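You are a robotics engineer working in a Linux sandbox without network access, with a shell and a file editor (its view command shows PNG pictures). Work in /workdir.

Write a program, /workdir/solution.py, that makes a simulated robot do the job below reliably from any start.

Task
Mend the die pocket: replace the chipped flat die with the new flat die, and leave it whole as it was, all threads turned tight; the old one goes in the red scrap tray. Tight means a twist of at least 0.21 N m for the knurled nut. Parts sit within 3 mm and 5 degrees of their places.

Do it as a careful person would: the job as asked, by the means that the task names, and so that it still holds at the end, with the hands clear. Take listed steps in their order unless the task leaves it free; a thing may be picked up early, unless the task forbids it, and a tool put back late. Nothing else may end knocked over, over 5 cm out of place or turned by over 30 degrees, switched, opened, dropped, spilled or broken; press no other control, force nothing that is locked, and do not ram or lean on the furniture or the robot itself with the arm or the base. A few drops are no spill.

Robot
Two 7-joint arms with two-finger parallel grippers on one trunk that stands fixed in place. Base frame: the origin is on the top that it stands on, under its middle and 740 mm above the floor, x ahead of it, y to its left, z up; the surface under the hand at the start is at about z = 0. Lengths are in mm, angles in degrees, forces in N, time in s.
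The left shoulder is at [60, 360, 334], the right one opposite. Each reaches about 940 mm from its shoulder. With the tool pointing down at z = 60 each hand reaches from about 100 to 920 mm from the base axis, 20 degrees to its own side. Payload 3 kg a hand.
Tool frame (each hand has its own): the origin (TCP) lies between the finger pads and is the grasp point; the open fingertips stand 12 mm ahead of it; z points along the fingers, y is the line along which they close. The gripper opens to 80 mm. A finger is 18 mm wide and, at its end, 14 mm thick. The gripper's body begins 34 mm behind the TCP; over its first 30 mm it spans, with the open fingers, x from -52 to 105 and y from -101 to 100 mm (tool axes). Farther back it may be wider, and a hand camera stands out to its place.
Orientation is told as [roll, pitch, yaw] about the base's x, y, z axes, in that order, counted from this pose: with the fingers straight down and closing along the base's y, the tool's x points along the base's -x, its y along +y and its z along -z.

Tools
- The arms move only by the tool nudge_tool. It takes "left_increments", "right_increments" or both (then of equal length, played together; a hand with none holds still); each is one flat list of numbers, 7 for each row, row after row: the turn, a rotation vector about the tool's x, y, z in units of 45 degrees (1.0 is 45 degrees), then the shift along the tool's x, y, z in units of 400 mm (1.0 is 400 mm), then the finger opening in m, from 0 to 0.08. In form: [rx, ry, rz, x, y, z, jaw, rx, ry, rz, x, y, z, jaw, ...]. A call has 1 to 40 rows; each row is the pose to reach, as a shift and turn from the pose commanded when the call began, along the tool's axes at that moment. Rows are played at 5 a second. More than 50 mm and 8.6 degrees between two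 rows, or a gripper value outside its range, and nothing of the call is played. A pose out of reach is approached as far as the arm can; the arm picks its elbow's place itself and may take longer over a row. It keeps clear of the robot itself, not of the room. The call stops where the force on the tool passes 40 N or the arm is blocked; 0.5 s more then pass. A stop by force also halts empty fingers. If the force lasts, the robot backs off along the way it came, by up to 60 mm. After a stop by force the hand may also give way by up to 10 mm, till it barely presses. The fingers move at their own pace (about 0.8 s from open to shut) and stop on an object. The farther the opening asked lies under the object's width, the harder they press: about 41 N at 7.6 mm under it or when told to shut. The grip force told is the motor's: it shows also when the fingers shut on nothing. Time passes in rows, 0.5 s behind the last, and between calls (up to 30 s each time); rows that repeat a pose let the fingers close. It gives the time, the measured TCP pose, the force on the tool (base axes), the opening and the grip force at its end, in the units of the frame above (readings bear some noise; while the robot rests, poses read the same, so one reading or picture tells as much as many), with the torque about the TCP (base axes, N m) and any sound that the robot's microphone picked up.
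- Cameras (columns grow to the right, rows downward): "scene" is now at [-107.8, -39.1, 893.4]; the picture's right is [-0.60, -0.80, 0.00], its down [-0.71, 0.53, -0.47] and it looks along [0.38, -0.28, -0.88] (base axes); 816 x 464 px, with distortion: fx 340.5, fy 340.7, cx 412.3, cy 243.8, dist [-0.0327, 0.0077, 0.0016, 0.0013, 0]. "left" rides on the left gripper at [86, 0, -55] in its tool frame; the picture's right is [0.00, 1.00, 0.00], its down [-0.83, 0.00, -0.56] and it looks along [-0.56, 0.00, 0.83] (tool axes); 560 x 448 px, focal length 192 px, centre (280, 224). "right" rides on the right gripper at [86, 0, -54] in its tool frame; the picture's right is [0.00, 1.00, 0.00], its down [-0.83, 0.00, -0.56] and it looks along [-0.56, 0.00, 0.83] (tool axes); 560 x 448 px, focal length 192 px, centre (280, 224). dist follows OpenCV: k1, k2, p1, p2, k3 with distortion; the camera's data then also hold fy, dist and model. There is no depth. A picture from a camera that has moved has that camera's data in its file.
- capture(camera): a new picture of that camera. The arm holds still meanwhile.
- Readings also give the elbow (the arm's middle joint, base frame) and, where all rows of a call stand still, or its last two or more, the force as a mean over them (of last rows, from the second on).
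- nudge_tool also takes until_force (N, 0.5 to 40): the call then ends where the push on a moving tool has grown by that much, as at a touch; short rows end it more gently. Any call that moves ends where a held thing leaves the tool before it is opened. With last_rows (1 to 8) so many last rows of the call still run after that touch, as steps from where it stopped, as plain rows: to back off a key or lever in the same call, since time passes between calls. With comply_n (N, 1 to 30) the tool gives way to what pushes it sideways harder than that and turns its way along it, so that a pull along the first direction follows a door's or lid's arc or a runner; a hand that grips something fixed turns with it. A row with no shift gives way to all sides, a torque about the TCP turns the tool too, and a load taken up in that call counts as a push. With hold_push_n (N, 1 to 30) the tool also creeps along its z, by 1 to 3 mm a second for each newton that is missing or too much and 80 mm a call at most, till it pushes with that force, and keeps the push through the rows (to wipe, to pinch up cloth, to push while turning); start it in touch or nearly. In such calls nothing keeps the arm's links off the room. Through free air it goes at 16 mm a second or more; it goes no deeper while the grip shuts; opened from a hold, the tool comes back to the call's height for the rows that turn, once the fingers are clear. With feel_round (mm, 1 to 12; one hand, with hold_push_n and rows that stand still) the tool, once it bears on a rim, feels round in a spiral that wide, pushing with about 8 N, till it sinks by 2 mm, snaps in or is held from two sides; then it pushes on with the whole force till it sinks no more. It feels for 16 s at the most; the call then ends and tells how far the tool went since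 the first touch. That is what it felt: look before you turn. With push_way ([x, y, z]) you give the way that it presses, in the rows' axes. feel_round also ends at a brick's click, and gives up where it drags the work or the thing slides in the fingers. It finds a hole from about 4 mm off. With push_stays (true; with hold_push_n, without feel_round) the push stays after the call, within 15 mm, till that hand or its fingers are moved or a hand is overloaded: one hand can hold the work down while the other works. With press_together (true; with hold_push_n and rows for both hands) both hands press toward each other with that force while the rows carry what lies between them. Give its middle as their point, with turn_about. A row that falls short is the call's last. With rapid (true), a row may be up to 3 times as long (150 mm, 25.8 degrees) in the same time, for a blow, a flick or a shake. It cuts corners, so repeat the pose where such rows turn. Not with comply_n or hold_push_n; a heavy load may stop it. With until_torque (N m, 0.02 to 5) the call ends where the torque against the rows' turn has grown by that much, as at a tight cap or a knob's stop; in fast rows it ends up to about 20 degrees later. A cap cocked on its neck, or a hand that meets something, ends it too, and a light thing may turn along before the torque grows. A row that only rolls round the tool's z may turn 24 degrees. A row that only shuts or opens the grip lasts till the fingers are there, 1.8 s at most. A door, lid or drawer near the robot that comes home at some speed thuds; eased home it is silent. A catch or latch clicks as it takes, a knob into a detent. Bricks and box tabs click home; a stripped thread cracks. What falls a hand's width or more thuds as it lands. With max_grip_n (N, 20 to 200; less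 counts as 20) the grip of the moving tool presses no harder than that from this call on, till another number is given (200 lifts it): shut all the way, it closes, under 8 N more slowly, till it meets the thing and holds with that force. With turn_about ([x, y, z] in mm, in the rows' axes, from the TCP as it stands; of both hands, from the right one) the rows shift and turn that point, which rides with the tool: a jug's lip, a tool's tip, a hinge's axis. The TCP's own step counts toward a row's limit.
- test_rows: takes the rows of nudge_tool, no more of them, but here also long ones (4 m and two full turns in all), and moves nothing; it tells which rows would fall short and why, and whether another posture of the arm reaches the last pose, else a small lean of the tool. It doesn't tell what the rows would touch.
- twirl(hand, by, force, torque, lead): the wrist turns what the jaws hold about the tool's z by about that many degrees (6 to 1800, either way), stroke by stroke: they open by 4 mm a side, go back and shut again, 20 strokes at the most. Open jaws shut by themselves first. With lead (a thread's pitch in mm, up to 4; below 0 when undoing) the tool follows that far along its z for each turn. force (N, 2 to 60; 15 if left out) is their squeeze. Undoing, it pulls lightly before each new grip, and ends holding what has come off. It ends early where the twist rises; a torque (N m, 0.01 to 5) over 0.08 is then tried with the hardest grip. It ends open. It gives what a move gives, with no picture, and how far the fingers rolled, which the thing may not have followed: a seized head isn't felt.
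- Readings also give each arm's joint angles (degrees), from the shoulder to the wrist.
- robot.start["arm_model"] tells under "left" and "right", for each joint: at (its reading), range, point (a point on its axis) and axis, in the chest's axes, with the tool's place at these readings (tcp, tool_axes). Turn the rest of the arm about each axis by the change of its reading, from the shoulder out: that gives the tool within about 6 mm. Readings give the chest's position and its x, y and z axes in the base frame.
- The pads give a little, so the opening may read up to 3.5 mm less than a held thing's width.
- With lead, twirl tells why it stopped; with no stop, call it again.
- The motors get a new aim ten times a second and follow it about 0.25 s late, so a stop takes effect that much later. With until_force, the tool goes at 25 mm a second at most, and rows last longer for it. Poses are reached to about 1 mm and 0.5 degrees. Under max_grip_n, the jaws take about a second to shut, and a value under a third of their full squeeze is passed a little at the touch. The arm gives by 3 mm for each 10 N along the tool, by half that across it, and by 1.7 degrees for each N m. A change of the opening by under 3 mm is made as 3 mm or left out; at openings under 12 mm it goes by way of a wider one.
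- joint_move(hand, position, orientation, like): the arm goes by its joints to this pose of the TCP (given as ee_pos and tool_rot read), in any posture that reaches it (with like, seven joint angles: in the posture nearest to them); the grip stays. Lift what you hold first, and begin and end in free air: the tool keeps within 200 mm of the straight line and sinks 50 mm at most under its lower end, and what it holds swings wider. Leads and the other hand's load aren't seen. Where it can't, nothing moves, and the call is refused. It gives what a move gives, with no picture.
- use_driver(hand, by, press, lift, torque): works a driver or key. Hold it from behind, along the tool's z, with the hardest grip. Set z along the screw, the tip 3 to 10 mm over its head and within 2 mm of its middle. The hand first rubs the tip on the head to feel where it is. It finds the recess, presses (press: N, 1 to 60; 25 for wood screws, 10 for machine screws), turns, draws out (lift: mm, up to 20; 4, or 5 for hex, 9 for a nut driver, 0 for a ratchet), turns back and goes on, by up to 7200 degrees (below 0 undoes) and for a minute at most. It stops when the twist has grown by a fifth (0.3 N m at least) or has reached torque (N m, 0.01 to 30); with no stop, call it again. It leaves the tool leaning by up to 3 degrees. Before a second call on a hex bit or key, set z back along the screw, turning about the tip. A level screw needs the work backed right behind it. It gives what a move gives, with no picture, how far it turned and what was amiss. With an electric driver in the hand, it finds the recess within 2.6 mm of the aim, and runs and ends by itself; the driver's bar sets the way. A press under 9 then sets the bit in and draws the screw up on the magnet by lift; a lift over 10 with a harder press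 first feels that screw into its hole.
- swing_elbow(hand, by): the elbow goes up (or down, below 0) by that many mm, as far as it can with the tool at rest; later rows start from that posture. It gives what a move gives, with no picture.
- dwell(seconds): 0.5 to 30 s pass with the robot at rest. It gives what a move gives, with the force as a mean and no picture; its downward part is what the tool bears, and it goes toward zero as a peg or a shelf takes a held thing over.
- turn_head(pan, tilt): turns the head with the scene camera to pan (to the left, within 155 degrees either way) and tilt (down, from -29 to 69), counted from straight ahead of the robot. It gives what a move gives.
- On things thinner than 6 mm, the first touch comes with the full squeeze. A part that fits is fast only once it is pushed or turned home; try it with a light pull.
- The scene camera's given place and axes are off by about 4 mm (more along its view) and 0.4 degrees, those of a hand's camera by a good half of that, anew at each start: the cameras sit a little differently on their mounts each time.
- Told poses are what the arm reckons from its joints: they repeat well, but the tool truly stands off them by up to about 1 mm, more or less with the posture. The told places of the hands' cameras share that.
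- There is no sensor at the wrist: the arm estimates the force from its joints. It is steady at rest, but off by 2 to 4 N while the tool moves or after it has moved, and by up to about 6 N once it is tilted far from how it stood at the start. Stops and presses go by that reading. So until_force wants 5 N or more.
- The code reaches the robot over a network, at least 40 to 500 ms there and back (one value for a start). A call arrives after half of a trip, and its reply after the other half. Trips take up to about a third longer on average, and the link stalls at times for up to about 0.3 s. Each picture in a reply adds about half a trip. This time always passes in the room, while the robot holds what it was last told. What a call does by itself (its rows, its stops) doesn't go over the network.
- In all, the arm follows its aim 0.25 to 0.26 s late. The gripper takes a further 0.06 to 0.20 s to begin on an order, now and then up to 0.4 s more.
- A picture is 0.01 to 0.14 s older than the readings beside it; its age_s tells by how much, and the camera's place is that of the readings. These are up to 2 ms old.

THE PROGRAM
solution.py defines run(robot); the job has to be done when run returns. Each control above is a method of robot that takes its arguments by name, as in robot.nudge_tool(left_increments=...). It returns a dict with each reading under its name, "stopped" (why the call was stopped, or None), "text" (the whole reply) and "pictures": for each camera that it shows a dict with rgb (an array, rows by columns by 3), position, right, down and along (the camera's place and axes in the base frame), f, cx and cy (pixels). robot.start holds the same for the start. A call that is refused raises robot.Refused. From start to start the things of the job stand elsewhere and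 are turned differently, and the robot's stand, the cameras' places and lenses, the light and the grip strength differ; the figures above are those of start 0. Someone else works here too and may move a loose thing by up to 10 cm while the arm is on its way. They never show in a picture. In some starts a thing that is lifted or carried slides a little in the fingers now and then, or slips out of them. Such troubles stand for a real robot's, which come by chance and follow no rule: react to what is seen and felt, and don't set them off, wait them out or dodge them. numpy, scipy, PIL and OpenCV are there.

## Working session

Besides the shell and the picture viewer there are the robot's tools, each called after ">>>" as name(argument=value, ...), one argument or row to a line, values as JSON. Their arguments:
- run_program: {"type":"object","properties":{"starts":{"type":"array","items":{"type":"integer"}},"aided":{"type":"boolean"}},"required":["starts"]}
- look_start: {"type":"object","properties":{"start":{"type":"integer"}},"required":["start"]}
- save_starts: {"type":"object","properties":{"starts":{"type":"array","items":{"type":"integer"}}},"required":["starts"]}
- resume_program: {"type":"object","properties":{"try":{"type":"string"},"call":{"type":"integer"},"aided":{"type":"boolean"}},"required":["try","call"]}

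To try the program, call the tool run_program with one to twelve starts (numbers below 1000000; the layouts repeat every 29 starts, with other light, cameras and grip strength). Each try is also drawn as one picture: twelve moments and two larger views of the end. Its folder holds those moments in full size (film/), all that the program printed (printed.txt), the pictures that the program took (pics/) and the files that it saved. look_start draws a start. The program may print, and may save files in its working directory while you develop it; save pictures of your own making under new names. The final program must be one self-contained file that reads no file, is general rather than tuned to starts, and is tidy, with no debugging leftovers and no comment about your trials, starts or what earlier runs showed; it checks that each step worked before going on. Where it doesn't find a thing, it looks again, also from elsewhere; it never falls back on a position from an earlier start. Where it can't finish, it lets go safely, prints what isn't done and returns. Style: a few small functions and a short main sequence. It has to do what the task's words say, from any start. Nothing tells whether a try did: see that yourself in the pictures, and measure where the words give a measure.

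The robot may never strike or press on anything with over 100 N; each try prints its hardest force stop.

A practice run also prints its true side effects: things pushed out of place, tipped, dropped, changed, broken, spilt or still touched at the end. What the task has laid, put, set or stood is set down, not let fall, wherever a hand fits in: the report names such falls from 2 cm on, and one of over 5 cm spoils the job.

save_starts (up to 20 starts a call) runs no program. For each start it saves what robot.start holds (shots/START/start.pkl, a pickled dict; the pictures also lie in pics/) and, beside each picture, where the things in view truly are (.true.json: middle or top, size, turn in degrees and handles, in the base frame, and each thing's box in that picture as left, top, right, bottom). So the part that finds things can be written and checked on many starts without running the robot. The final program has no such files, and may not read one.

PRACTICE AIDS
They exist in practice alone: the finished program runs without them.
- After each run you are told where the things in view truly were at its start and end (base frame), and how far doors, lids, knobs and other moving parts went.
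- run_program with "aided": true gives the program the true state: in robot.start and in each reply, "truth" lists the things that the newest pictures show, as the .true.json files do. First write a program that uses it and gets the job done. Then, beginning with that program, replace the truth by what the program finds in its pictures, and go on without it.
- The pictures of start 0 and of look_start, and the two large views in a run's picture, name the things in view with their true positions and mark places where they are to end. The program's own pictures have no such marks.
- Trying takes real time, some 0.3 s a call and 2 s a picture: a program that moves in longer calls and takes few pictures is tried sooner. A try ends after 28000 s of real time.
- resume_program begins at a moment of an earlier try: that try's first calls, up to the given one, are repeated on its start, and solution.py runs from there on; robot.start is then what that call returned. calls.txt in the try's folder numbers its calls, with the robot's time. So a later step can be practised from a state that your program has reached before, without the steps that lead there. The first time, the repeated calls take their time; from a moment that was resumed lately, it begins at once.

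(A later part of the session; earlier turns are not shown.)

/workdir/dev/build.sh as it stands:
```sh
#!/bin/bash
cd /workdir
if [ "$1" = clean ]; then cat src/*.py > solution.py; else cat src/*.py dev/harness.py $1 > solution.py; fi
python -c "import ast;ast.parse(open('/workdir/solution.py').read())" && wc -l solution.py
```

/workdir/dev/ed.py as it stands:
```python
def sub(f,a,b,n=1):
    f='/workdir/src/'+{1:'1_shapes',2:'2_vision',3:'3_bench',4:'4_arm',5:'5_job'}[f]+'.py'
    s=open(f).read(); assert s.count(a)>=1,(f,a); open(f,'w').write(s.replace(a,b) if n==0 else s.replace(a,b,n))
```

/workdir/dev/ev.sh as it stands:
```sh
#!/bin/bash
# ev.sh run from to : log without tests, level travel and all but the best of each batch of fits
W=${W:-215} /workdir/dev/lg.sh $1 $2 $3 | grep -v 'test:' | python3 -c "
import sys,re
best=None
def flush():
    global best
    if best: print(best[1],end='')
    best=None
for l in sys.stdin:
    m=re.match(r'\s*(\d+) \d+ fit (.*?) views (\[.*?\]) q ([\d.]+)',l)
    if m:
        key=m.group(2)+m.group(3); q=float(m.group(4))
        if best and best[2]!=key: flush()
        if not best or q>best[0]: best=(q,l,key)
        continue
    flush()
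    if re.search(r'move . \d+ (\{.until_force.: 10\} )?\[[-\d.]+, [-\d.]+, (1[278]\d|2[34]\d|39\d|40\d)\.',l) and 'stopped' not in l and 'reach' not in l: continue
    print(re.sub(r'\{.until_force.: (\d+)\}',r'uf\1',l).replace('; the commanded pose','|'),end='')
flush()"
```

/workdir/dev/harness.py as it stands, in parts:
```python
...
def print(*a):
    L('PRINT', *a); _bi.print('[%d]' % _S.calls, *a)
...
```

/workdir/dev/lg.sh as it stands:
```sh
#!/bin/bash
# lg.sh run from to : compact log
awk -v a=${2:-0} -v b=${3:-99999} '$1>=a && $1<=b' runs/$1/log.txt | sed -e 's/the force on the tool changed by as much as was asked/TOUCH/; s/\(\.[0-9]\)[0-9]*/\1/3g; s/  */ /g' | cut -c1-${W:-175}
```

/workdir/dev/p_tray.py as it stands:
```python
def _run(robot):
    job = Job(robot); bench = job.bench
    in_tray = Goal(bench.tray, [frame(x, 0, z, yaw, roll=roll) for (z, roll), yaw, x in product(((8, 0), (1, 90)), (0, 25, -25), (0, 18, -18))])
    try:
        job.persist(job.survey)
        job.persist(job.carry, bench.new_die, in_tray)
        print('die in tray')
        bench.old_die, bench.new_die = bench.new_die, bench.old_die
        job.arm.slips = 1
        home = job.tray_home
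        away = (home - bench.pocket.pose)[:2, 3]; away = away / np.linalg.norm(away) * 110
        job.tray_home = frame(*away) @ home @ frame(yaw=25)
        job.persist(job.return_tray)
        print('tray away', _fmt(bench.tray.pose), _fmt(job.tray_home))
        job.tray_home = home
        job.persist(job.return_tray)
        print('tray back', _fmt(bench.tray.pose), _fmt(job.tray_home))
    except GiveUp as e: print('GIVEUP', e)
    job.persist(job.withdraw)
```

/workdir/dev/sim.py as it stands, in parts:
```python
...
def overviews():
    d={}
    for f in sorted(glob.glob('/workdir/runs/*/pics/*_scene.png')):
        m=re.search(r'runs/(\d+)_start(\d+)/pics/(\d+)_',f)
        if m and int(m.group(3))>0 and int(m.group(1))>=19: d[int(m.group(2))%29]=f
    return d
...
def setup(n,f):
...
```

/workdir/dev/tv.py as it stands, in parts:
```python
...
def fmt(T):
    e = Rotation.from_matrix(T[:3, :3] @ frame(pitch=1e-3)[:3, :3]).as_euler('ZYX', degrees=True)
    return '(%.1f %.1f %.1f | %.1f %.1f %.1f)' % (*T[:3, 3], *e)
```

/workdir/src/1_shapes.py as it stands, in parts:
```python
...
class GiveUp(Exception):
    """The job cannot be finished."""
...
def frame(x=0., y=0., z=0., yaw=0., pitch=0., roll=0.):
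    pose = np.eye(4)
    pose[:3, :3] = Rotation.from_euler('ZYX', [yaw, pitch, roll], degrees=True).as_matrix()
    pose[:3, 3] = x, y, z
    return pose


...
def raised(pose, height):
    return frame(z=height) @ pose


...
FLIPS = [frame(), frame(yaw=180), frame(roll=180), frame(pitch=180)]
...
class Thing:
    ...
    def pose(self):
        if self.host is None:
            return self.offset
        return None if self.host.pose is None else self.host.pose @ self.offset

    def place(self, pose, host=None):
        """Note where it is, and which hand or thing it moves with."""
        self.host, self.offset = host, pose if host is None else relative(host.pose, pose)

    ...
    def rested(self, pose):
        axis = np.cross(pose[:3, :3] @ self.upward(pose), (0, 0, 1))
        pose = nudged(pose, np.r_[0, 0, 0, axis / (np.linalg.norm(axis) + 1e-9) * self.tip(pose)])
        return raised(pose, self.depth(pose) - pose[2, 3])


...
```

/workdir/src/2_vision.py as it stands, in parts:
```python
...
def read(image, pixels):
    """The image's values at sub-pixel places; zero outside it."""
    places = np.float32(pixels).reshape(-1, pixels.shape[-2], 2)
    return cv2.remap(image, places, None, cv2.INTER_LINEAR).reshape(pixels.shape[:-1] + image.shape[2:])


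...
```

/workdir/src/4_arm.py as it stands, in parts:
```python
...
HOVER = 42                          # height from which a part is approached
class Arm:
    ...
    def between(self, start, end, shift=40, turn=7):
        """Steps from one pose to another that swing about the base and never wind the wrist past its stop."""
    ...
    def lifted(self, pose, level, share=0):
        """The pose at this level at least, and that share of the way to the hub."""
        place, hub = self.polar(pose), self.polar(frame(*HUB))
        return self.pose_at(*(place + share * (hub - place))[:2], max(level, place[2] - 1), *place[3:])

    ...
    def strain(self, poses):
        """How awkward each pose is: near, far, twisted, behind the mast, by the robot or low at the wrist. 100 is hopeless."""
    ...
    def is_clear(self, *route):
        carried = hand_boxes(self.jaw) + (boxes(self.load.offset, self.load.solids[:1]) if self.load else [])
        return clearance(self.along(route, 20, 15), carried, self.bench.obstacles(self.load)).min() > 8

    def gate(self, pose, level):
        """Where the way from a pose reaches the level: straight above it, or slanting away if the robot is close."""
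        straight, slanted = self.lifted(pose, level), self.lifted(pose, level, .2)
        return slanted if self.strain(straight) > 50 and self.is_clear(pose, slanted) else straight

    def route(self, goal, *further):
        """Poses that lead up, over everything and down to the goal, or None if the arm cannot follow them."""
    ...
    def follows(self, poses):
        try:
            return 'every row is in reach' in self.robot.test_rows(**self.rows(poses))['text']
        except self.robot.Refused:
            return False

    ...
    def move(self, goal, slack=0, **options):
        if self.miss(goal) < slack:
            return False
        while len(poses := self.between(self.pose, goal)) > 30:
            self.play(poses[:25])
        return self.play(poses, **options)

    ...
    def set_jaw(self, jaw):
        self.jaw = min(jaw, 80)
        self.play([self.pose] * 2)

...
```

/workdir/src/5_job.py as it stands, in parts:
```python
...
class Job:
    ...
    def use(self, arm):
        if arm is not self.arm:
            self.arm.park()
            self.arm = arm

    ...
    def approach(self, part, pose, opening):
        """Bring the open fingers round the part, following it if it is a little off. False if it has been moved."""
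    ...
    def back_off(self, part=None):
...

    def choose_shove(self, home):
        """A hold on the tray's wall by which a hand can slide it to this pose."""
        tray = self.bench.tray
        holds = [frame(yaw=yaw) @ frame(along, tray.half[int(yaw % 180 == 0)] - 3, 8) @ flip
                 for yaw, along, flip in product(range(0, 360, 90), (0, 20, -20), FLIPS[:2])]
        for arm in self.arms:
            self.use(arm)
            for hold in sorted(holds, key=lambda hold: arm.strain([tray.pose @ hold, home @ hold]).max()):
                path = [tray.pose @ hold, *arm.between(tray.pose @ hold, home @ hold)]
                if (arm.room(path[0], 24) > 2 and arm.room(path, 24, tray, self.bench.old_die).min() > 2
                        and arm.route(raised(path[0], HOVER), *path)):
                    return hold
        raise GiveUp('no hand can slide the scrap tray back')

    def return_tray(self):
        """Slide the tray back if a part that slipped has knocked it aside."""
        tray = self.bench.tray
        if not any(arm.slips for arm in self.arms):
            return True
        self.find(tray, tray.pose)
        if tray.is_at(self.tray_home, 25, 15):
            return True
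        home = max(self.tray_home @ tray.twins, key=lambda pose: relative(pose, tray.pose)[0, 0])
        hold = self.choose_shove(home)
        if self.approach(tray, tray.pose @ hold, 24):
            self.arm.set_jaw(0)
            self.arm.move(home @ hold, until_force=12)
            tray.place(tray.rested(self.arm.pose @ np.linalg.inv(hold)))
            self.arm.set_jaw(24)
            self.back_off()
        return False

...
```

```bash
cd /workdir && python3 - <<'EOF'
import sys; sys.path.insert(0,'dev')
from ed import sub
sub(4,'''    def gate(self, pose, level):
        """Where the way from a pose reaches the level: straight above it, or slanting away if the robot is close."""
        straight, slanted = self.lifted(pose, level), self.lifted(pose, level, .2)
        return slanted if self.strain(straight) > 50 and self.is_clear(pose, slanted) else straight
''','''    def gate(self, pose, level, via_hub):
        """Where the way from a pose reaches the level: straight above it, or slanting away if the robot is close."""
        straight, slanted = self.lifted(pose, level), self.lifted(pose, level, .2)
        return slanted if (via_hub or self.strain(straight) > 50) and self.is_clear(pose, slanted) else straight
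''')
sub(4,'route = [self.gate(pose, level) for pose','route = [self.gate(pose, level, via_hub) for pose')
sub(4,'''    def lower(self, goal):
''','''    def rise(self):
        """Go up out of the work: straight, or slanting toward the hub where the robot itself is in the way."""
        ways = [self.lifted(self.pose, min(self.pose[2, 3] + HOVER, 125), share) for share in (0, .1, .2, .4)]
        self.move(next((way for way in ways if self.follows(self.between(self.pose, way))), ways[0]), 2)

    def lower(self, goal):
''')
sub(5,"            arm.move(raised(arm.pose, np.clip(125 - arm.pose[2, 3], 0, HOVER)), 2)\n","            arm.rise()\n")
EOF
cat > dev/t_tray.py <<'EOF'
import sys; sys.path.insert(0,'/workdir/dev')
from sim import *
O=overviews()
for n in (8,14,17,0):
    J=setup(n,O[n]); B=J.bench; home=B.tray.pose
    B.old_die.place(B.tray.pose@frame(0,10,1,10,0,90),B.tray)
    B.tray.place(frame(30,140)@home@frame(yaw=25))
    h=J.choose_shove(home); print(n,J.arm.side,fmt(h),fmt(B.tray.pose@h),fmt(B.tray.rested(home@frame(roll=1))))
EOF
python3 dev/t_tray.py; dev/build.sh dev/p_tray.py
```

```text
8 left (-77.5 0.0 8.0 | 90.0 0.0 0.0) (397.2 290.2 21.0 | 25.0 0.0 0.0) (400.0 80.0 13.0 | -90.0 0.0 0.0)
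14 left (-77.5 20.0 8.0 | 90.0 0.0 0.0) (415.4 398.7 21.0 | 25.0 0.0 0.0) (400.0 180.0 13.0 | -90.0 0.0 0.0)
17 right (-77.5 0.0 8.0 | -90.0 0.0 0.0) (338.3 165.3 21.0 | 157.0 0.0 0.0) (278.0 -46.0 13.0 | -138.0 0.0 0.0)
0 left (-77.5 0.0 8.0 | 90.0 0.0 0.0) (397.2 290.2 21.0 | 25.0 0.0 0.0) (400.0 80.0 13.0 | -90.0 0.0 0.0)
1413 solution.py
```

>>> run_program(
  starts=[28,57,115,144,8,17],
  aided=true,
)

```text
start 28: the program ran to its end; ended at 382 s after 385 calls; force stops 0; side effects: none; picture: runs/041_start28/film.png
truly, at the start (base frame, mm): die pocket middle [181.0, -90.0, 37.0], turned -121.0 degrees; flat die middle [65.0, -240.0, 17.0], turned -20.0 degrees; die clamp middle [212.0, -70.0, 56.0], turned -121.0 degrees; die clamp middle [178.0, -127.0, 56.0], turned -121.0 degrees; knurled nut middle [211.0, -70.0, 70.0], turned -121.0 degrees; knurled nut middle [178.0, -127.0, 70.0], turned -121.0 degrees; chipped flat die middle [175.0, -87.0, 33.0], turned -121.0 degrees; red scrap tray top [300.0, 130.0, 4.0], turned -90.0 degrees; leaflet middle [543.0, -13.0, 133.0], turned -95.0 degrees; leaflet middle [841.0, -120.0, 133.0], turned 90.0 degrees; job card middle [820.0, -560.0, 0.0], turned 77.0 degrees; job card middle [560.0, 320.0, 0.0], turned -103.0 degrees; scrap tray middle [300.0, 130.0, 15.0], turned -90.0 degrees
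truly, at the end (base frame, mm): die pocket middle [181.0, -90.0, 37.0], turned -121.0 degrees; flat die middle [300.0, 129.0, 21.0], turned -90.0 degrees; die clamp middle [212.0, -70.0, 56.0], turned -121.0 degrees; die clamp middle [178.0, -127.0, 56.0], turned -121.0 degrees; knurled nut middle [211.0, -70.0, 70.0], turned -121.0 degrees; knurled nut middle [178.0, -127.0, 70.0], turned -121.0 degrees; chipped flat die middle [175.0, -87.0, 33.0], turned -121.0 degrees; red scrap tray top [300.0, 130.0, 4.0], turned -90.0 degrees
[220] die in tray
[268] tray away (350.7 227.8 13.0 | 115.3 0.0 0.0) (351.7 226.7 13.0 | 114.9 0.0 0.0)
[329] Trying again: the hand met something on its way down.
[380] tray back (299.2 130.2 13.0 | 90.4 0.0 0.0) (299.5 129.9 13.0 | 89.9 0.0 -0.0)
calls 385 views 56 tests 222 clock 382 wall 270 cpu 22

start 57: the program ran to its end; ended at 444 s after 439 calls; force stops 0; side effects: none; picture: runs/041_start57/film.png
truly, at the start (base frame, mm): die pocket middle [181.0, -90.0, 37.0], turned -121.0 degrees; flat die middle [65.0, -240.0, 17.0], turned -20.0 degrees; die clamp middle [212.0, -70.0, 56.0], turned -121.0 degrees; die clamp middle [178.0, -127.0, 56.0], turned -121.0 degrees; knurled nut middle [211.0, -70.0, 70.0], turned -121.0 degrees; knurled nut middle [178.0, -127.0, 70.0], turned -121.0 degrees; chipped flat die middle [175.0, -87.0, 33.0], turned -121.0 degrees; red scrap tray top [300.0, 130.0, 4.0], turned -90.0 degrees; leaflet middle [543.0, -13.0, 133.0], turned -95.0 degrees; leaflet middle [841.0, -120.0, 133.0], turned 90.0 degrees; job card middle [820.0, -560.0, 0.0], turned 77.0 degrees; job card middle [560.0, 320.0, 0.0], turned -103.0 degrees; scrap tray middle [300.0, 130.0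, 15.0], turned -90.0 degrees
truly, at the end (base frame, mm): die pocket middle [181.0, -90.0, 37.0], turned -121.0 degrees; flat die middle [299.0, 126.0, 21.0], turned -88.0 degrees; die clamp middle [212.0, -70.0, 56.0], turned -121.0 degrees; die clamp middle [178.0, -127.0, 56.0], turned -121.0 degrees; knurled nut middle [211.0, -70.0, 70.0], turned -121.0 degrees; knurled nut middle [178.0, -127.0, 70.0], turned -121.0 degrees; chipped flat die middle [175.0, -87.0, 33.0], turned -121.0 degrees; red scrap tray top [297.0, 132.0, 4.0], turned -90.0 degrees
[239] die in tray
[302] Trying again: the hand met something on its way down.
[357] tray away (347.8 228.0 13.0 | 115.1 0.0 0.0) (351.6 227.4 13.0 | 114.9 0.0 0.0)
[382] Trying again: the scrap tray is not between the fingers.
[433] tray back (296.6 132.3 13.0 | 90.0 0.0 0.0) (299.6 130.5 13.0 | 89.9 0.0 0.0)
calls 439 views 66 tests 242 clock 444 wall 298 cpu 23

start 115: the program ran to its end; ended at 395 s after 328 calls; force stops 0; side effects: none; picture: runs/041_start115/film.png
truly, at the start (base frame, mm): die pocket middle [181.0, -90.0, 37.0], turned -121.0 degrees; flat die middle [65.0, -240.0, 17.0], turned -20.0 degrees; die clamp middle [212.0, -70.0, 56.0], turned -121.0 degrees; die clamp middle [178.0, -127.0, 56.0], turned -121.0 degrees; knurled nut middle [211.0, -70.0, 70.0], turned -121.0 degrees; knurled nut middle [178.0, -127.0, 70.0], turned -121.0 degrees; chipped flat die middle [175.0, -87.0, 33.0], turned -121.0 degrees; red scrap tray top [300.0, 130.0, 4.0], turned -90.0 degrees; leaflet middle [543.0, -13.0, 133.0], turned -95.0 degrees; leaflet middle [841.0, -120.0, 133.0], turned 90.0 degrees; job card middle [820.0, -560.0, 0.0], turned 77.0 degrees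; scrap tray middle [300.0, 130.0, 15.0], turned -90.0 degrees; job card middle [560.0, 320.0, 0.0], turned -103.0 degrees
truly, at the end (base frame, mm): die pocket middle [181.0, -90.0, 37.0], turned -121.0 degrees; flat die middle [300.0, 128.0, 21.0], turned -89.0 degrees; die clamp middle [212.0, -70.0, 56.0], turned -121.0 degrees; die clamp middle [178.0, -127.0, 56.0], turned -121.0 degrees; knurled nut middle [211.0, -70.0, 70.0], turned -121.0 degrees; knurled nut middle [178.0, -127.0, 70.0], turned -121.0 degrees; chipped flat die middle [175.0, -87.0, 33.0], turned -121.0 degrees; red scrap tray top [299.0, 129.0, 4.0], turned -89.0 degrees
[217] die in tray
[266] tray away (351.5 225.3 13.0 | -64.9 0.0 0.0) (352.5 226.8 13.0 | -64.9 0.0 0.0)
[322] tray back (299.5 128.9 13.0 | -89.1 0.0 0.0) (300.2 130.0 13.0 | -89.9 0.0 0.0)
calls 328 views 42 tests 188 clock 395 wall 257 cpu 21

start 144: the program ran to its end; ended at 316 s after 331 calls; force stops 0; side effects: none; picture: runs/041_start144/film.png
truly, at the start (base frame, mm): die pocket middle [181.0, -90.0, 37.0], turned -121.0 degrees; flat die middle [65.0, -240.0, 17.0], turned -20.0 degrees; die clamp middle [212.0, -70.0, 56.0], turned -121.0 degrees; die clamp middle [178.0, -127.0, 56.0], turned -121.0 degrees; knurled nut middle [211.0, -70.0, 70.0], turned -121.0 degrees; knurled nut middle [178.0, -127.0, 70.0], turned -121.0 degrees; chipped flat die middle [175.0, -87.0, 33.0], turned -121.0 degrees; red scrap tray top [300.0, 130.0, 4.0], turned -90.0 degrees; leaflet middle [543.0, -13.0, 133.0], turned -95.0 degrees; job card middle [560.0, 320.0, 0.0], turned -103.0 degrees; leaflet middle [841.0, -120.0, 133.0], turned 90.0 degrees; job card middle [820.0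, -560.0, 0.0], turned 77.0 degrees; scrap tray middle [300.0, 130.0, 15.0], turned -90.0 degrees
truly, at the end (base frame, mm): die pocket middle [181.0, -90.0, 37.0], turned -121.0 degrees; flat die middle [296.0, 133.0, 21.0], turned 65.0 degrees; die clamp middle [212.0, -70.0, 56.0], turned -121.0 degrees; die clamp middle [178.0, -127.0, 56.0], turned -121.0 degrees; knurled nut middle [211.0, -70.0, 70.0], turned -121.0 degrees; knurled nut middle [178.0, -127.0, 70.0], turned -121.0 degrees; chipped flat die middle [175.0, -87.0, 33.0], turned -121.0 degrees; red scrap tray top [295.0, 130.0, 4.0], turned -90.0 degrees
[221] die in tray
[274] tray away (348.7 225.3 13.0 | 115.2 0.0 -0.0) (351.8 227.3 13.0 | 115.1 0.0 0.0)
[325] tray back (294.3 129.8 13.0 | 90.0 0.0 0.0) (299.6 130.5 13.0 | 90.1 0.0 0.0)
calls 331 views 43 tests 191 clock 316 wall 239 cpu 22

start 8: the program ran to its end; ended at 315 s after 202 calls; force stops 0; side effects: none; picture: runs/041_start8/film.png
truly, at the start (base frame, mm): die pocket middle [237.0, -116.0, 37.0], turned -106.0 degrees; flat die middle [448.0, -421.0, 17.0], turned -17.0 degrees; die clamp middle [263.0, -89.0, 56.0], turned -106.0 degrees; die clamp middle [245.0, -152.0, 56.0], turned -106.0 degrees; knurled nut middle [262.0, -88.0, 70.0], turned -106.0 degrees; knurled nut middle [244.0, -152.0, 70.0], turned -106.0 degrees; chipped flat die middle [232.0, -114.0, 33.0], turned -106.0 degrees; red scrap tray top [400.0, 80.0, 4.0], turned -90.0 degrees; leaflet middle [643.0, -174.0, 133.0], turned -92.0 degrees; scrap tray middle [400.0, 80.0, 15.0], turned -90.0 degrees; job card middle [660.0, 270.0, 0.0], turned -103.0 degrees
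truly, at the end (base frame, mm): die pocket middle [237.0, -116.0, 37.0], turned -106.0 degrees; flat die middle [396.0, 96.0, 21.0], turned -115.0 degrees; die clamp middle [263.0, -89.0, 56.0], turned -106.0 degrees; die clamp middle [245.0, -152.0, 56.0], turned -106.0 degrees; knurled nut middle [262.0, -88.0, 70.0], turned -106.0 degrees; knurled nut middle [244.0, -152.0, 70.0], turned -106.0 degrees; chipped flat die middle [232.0, -114.0, 33.0], turned -106.0 degrees; red scrap tray top [397.0, 79.0, 4.0], turned -90.0 degrees
[89] die in tray
[145] tray away (466.9 163.1 13.0 | -65.4 0.0 -0.0) (470.3 165.2 13.0 | -65.0 0.0 0.0)
[192] tray back (397.3 79.2 13.0 | -89.9 0.0 -0.0) (400.2 80.5 13.0 | -90.0 0.0 0.0)
calls 202 views 38 tests 75 clock 315 wall 170 cpu 17

start 17: the program ran to its end; ended at 329 s after 225 calls; force stops 0; side effects: none; picture: runs/041_start17/film.png
truly, at the start (base frame, mm): die pocket middle [466.0, -286.0, 37.0], turned -82.0 degrees; flat die middle [237.0, -194.0, 17.0], turned 2.0 degrees; die clamp middle [478.0, -251.0, 56.0], turned -82.0 degrees; die clamp middle [487.0, -316.0, 56.0], turned -82.0 degrees; knurled nut middle [477.0, -251.0, 70.0], turned -82.0 degrees; knurled nut middle [486.0, -316.0, 70.0], turned -82.0 degrees; chipped flat die middle [460.0, -287.0, 33.0], turned -82.0 degrees; red scrap tray top [278.0, -46.0, 4.0], turned -138.0 degrees; leaflet middle [647.0, -124.0, 133.0], turned -91.0 degrees; scrap tray middle [278.0, -46.0, 15.0], turned -138.0 degrees
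truly, at the end (base frame, mm): die pocket middle [466.0, -286.0, 37.0], turned -82.0 degrees; flat die middle [278.0, -44.0, 21.0], turned 42.0 degrees; die clamp middle [478.0, -251.0, 56.0], turned -82.0 degrees; die clamp middle [487.0, -316.0, 56.0], turned -82.0 degrees; knurled nut middle [477.0, -251.0, 70.0], turned -82.0 degrees; knurled nut middle [486.0, -316.0, 70.0], turned -82.0 degrees; chipped flat die middle [460.0, -287.0, 33.0], turned -82.0 degrees; red scrap tray top [277.0, -46.0, 4.0], turned -138.0 degrees
[124] die in tray
[172] tray away (210.5 41.3 13.0 | 66.7 0.0 0.0) (210.8 41.2 13.0 | 66.7 0.0 0.0)
[218] tray back (278.4 -45.5 13.0 | 41.6 0.0 0.0) (278.4 -45.5 13.0 | 41.7 0.0 -0.0)
calls 225 views 42 tests 86 clock 329 wall 176 cpu 22
```

```bash
cd /workdir && W=220 dev/ev.sh 041_start28 300 332 | tail -12; W=220 dev/ev.sh 041_start57 285 304 | tail -9; W=220 dev/ev.sh 041_start57 372 384 | tail -9; for s in 28 57 115 144; do W=200 dev/ev.sh 041_start$s 0 240 | grep 'hold_push\|APPROACH' | cut -c1-200| sed "s/'push_way': \[.*\]}//"; done
```

```text
 321 299 CHOOSE_SHOVE (299.5 129.9 13.0 | 89.9 0.0 -0.0)
 322 299 APPROACH scrap tray (365.9 149.2 21.0 | 25.3 0.0 -0.0) 24
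 326 311 move l 2 uf10 [365.6, 149.6, 63.4] [0.0, -0.1, 25.2] F [0.1, 1.2, 2.3] Mz 0.1 gap 24.2 0.1 J 48 10 -11 160 10 11 53 
 327 311 fit scrap tray views [46] q 0.83 (351.8 232.4 13.0 | 116.0 0.0 0.0) moved [0.9 4.6 0. ] ERR [0.8 4.4 0. ] yaw -179.0 tilt 0 
 328 312 move l 1 [367.4, 152.9, 63.5] [-0.1, -0.1, 25.7] F [-0.8, -0.6, 0.5] Mz 0.0 gap 24.2 0.1 J 48 9 -12 160 10 10 53 
 329 315 move l 2 uf10 [368.0, 154.0, 29.0] [0.0, -0.1, 26.1] F [-0.4, 0.9, 0.7] Mz -0.1 gap 24.2 0.1 J 43 17 -5 158 16 5 48 stopped in row 2 (left hand): TOUCH| now lies on the row's li
 329 315 PRINT Trying again: the hand met something on its way down.
 329 315 BACK_OFF
 330 316 move l 2 [368.0, 154.0, 29.0] [0.0, -0.1, 26.1] F [-0.4, 0.9, 0.5] Mz -0.1 gap 32.2 0.0 J 42 17 -5 158 16 5 48 
 332 318 move l 2 [367.2, 154.1, 70.7] [0.0, 0.2, 26.0] F [0.6, 0.9, 1.6] Mz -0.3 gap 32.2 0.1 J 49 8 -13 161 9 12 53 
 332 318 RETURN_TRAY
 332 318 FIND scrap tray (351.8 232.4 13.0 | 116.0 0.0 0.0)
 294 262 CHOOSE_SHOVE (351.6 227.4 13.0 | 114.9 0.0 0.0)
 295 262 APPROACH scrap tray (279.9 207.8 21.0 | -0.1 0.0 -0.0) 24
 299 274 move l 2 uf10 [279.5, 207.4, 63.6] [0.2, -0.1, -0.6] F [0.7, -0.3, 2.1] Mz 0.1 gap 24.0 0.0 J -56 -7 108 174 55 8 -3 
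 300 274 fit scrap tray views [40] q 0.62 (302.3 125.7 13.0 | 89.3 0.0 -0.0) moved [ 2.6 -4.6 0. ] ERR [ 2.3 -4.3 -0. ] yaw 179.3 tilt 0 
 301 276 move l 1 [283.3, 204.3, 62.7] [0.3, 0.0, -0.6] F [-0.5, -0.3, 1.9] Mz 0.1 gap 24.0 0.0 J -60 -8 112 173 56 8 -4 
 302 278 move l 2 uf10 [284.2, 204.1, 23.7] [-0.3, -0.1, -0.6] F [0.5, 1.6, 0.6] Mz 0.1 gap 24.0 0.0 J -82 -22 139 163 93 14 -34 stopped in row 2 (left hand): TOUCH| now lies on the row'
 302 278 PRINT Trying again: the hand met something on its way down.
 302 278 BACK_OFF
 303 279 move l 2 [284.5, 203.3, 23.7] [-0.3, -0.1, -0.6] F [-1.6, 2.9, 0.7] Mz 0.1 gap 31.8 0.1 J -82 -22 139 163 93 14 -34 
 374 360 APPROACH scrap tray (362.8 149.4 21.0 | -154.7 0.0 0.0) 24
 378 372 move l 2 uf10 [363.4, 149.5, 62.6] [0.0, 0.1, -154.7] F [1.2, -2.6, 2.6] Mz 0.0 gap 24.2 0.0 J 40 9 -4 161 3 10 -122 
 379 372 fit scrap tray views [55] q 0.56 (345.8 231.4 13.0 | 115.4 0.0 0.0) moved [-2. 3.3 0. ] ERR [-2.2 3.4 0. ] yaw -179.6 tilt 0 
 380 373 move l 1 [360.4, 152.5, 62.7] [0.0, 0.1, -154.7] F [2.1, 0.6, 1.5] Mz -0.0 gap 24.2 0.1 J 40 9 -4 161 3 10 -122 
 381 375 move l 2 uf10 [361.1, 152.9, 21.6] [0.5, -0.1, -154.2] F [-0.7, -2.0, 1.4] Mz 0.2 gap 24.2 0.2 J 36 18 0 159 7 2 -125 
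 382 375 fit scrap tray views [56] q 0.41 (346.4 231.8 13.0 | 115.0 0.0 0.0) moved [0.6 0.5 0. ] ERR [-1.6 3.8 -0. ] yaw -180.0 tilt 0 
 382 375 PRINT Trying again: the scrap tray is not between the fingers.
 382 375 BACK_OFF
 383 377 move l 2 [361.1, 153.0, 21.5] [0.5, -0.1, -154.2] F [-0.9, -2.0, 1.5] Mz 0.2 gap 32.2 0.1 J 36 18 0 159 6 2 -125 
 174 135 move l 26 {'hold_push_n': 10,  [130.7, -203.5, 46.0] [0.0, -0.1, -90.4] F [-2.3, -0.6, 4.1] Mz -0.0 gap 0.0 33.3 J 112 36 -27 121 3
 198 156 APPROACH new die (199.4 -218.4 30.0 | -19.7 0.0 0.0) 36.0
 238 212 APPROACH scrap tray (279.9 52.6 21.0 | -180.0 0.0 0.0) 24
 176 134 move l 26 {'hold_push_n': 10,  [130.8, -202.5, 46.4] [0.2, 0.0, -90.0] F [-0.5, 1.6, 4.7] Mz 0.0 gap 0.0 27.7 J 111 35 -26 121 30 3
 200 153 APPROACH new die (198.8 -219.5 30.0 | -20.7 10.0 0.0) 36.0
 166 153 move l 26 {'hold_push_n': 10,  [130.5, -203.7, 46.6] [0.2, -0.5, -89.9] F [-4.2, -0.8, 6.8] Mz 0.1 gap 0.0 22.5 J 112 36 -28 121 32 3
 191 176 APPROACH new die (201.4 -215.9 30.0 | -18.0 10.0 0.0) 36.0
 235 242 APPROACH scrap tray (320.2 207.7 21.0 | -0.1 0.0 0.0) 24
 169 116 move l 26 {'hold_push_n': 10,  [130.4, -202.9, 46.2] [0.2, 0.0, -90.1] F [-5.4, -1.8, 4.6] Mz 0.1 gap 0.0 26.5 J 107 34 -22 121 26 29
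 194 133 APPROACH new die (181.3 -209.2 30.0 | -18.3 35.0 0.0) 27.0
 239 187 APPROACH scrap tray (279.5 207.7 21.0 | 0.1 0.0 0.0) 24
```

```bash
cd /workdir && python3 - <<'EOF'
import sys; sys.path.insert(0,'dev')
from ed import sub
s=open('src/5_job.py').read()
a=s.index('    def choose_shove'); b=s.index('    def return_tray')
s=s[:a]+'''    def choose_shove(self, home):
        """A hold on the tray's wall by which a hand can slide it to this pose."""
        tray, options = self.bench.tray, []
        walls = [frame(yaw=yaw) @ frame(0, reach, 8) for yaw, reach in zip(range(0, 360, 90), (47, 77) * 2)]
        for arm, wall, along, flip in product(self.arms, walls, (0, 20, -20), FLIPS[:2]):
            hold = wall @ frame(along) @ flip
            path = [tray.pose @ hold, *arm.between(tray.pose @ hold, home @ hold)]
            room = min(arm.room(path[0], 22)[0], arm.room(path, 22, tray, self.bench.old_die).min(), 8)
            if room > 2:
                options.append((arm.strain(path).max() - 10 * room, arm, hold, path))
        for _, arm, hold, path in sorted(options, key=lambda option: option[0]):
            self.use(arm)
            if arm.route(raised(path[0], HOVER), *path):
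                return hold
        raise GiveUp('no hand can slide the scrap tray back')

'''+s[b:]
s=s.replace('if self.approach(tray, tray.pose @ hold, 24):','if self.approach(tray, tray.pose @ hold, 22):').replace('''            self.arm.set_jaw(24)
            self.back_off()''','''            self.back_off()''')
open('src/5_job.py','w').write(s)
EOF
sed -i 's/B.tray.place(frame(30,140)@home@frame(yaw=25))/B.tray.place(frame(30,140)@home@frame(yaw=25))/' dev/t_tray.py; python3 dev/t_tray.py; grep -n 'def back_off' -A 12 src/5_job.py; dev/build.sh
```

```text
8 left (-0.0 -47.0 8.0 | -0.0 0.0 0.0) (387.4 200.1 21.0 | -65.0 0.0 0.0) (400.0 80.0 13.0 | -90.0 0.0 0.0)
14 left (20.0 -47.0 8.0 | -0.0 0.0 0.0) (395.9 282.0 21.0 | -65.0 0.0 0.0) (400.0 180.0 13.0 | -90.0 0.0 0.0)
17 right (-0.0 -47.0 8.0 | 180.0 0.0 0.0) (264.7 112.4 21.0 | 67.0 0.0 0.0) (278.0 -46.0 13.0 | -138.0 0.0 0.0)
0 left (-0.0 -47.0 8.0 | -0.0 0.0 0.0) (387.4 200.1 21.0 | -65.0 0.0 0.0) (400.0 80.0 13.0 | -90.0 0.0 0.0)
435:    def back_off(self, part=None):
436-        arm = self.arm
437-        if not arm.load and arm.gap > 1.5:
438-            arm.set_jaw(max(arm.jaw, arm.gap + 8))
439-        with suppress(Mishap):
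440-            arm.rise()
441-        if part and not arm.load:
442-            arm.set_jaw(max(arm.jaw, 28))
443-            self.track(part, least=SURE)
444-
445-    # ------------------------------------------------------------ threads
446-
447-    def around(self, nut, yaw):
1395 solution.py
```

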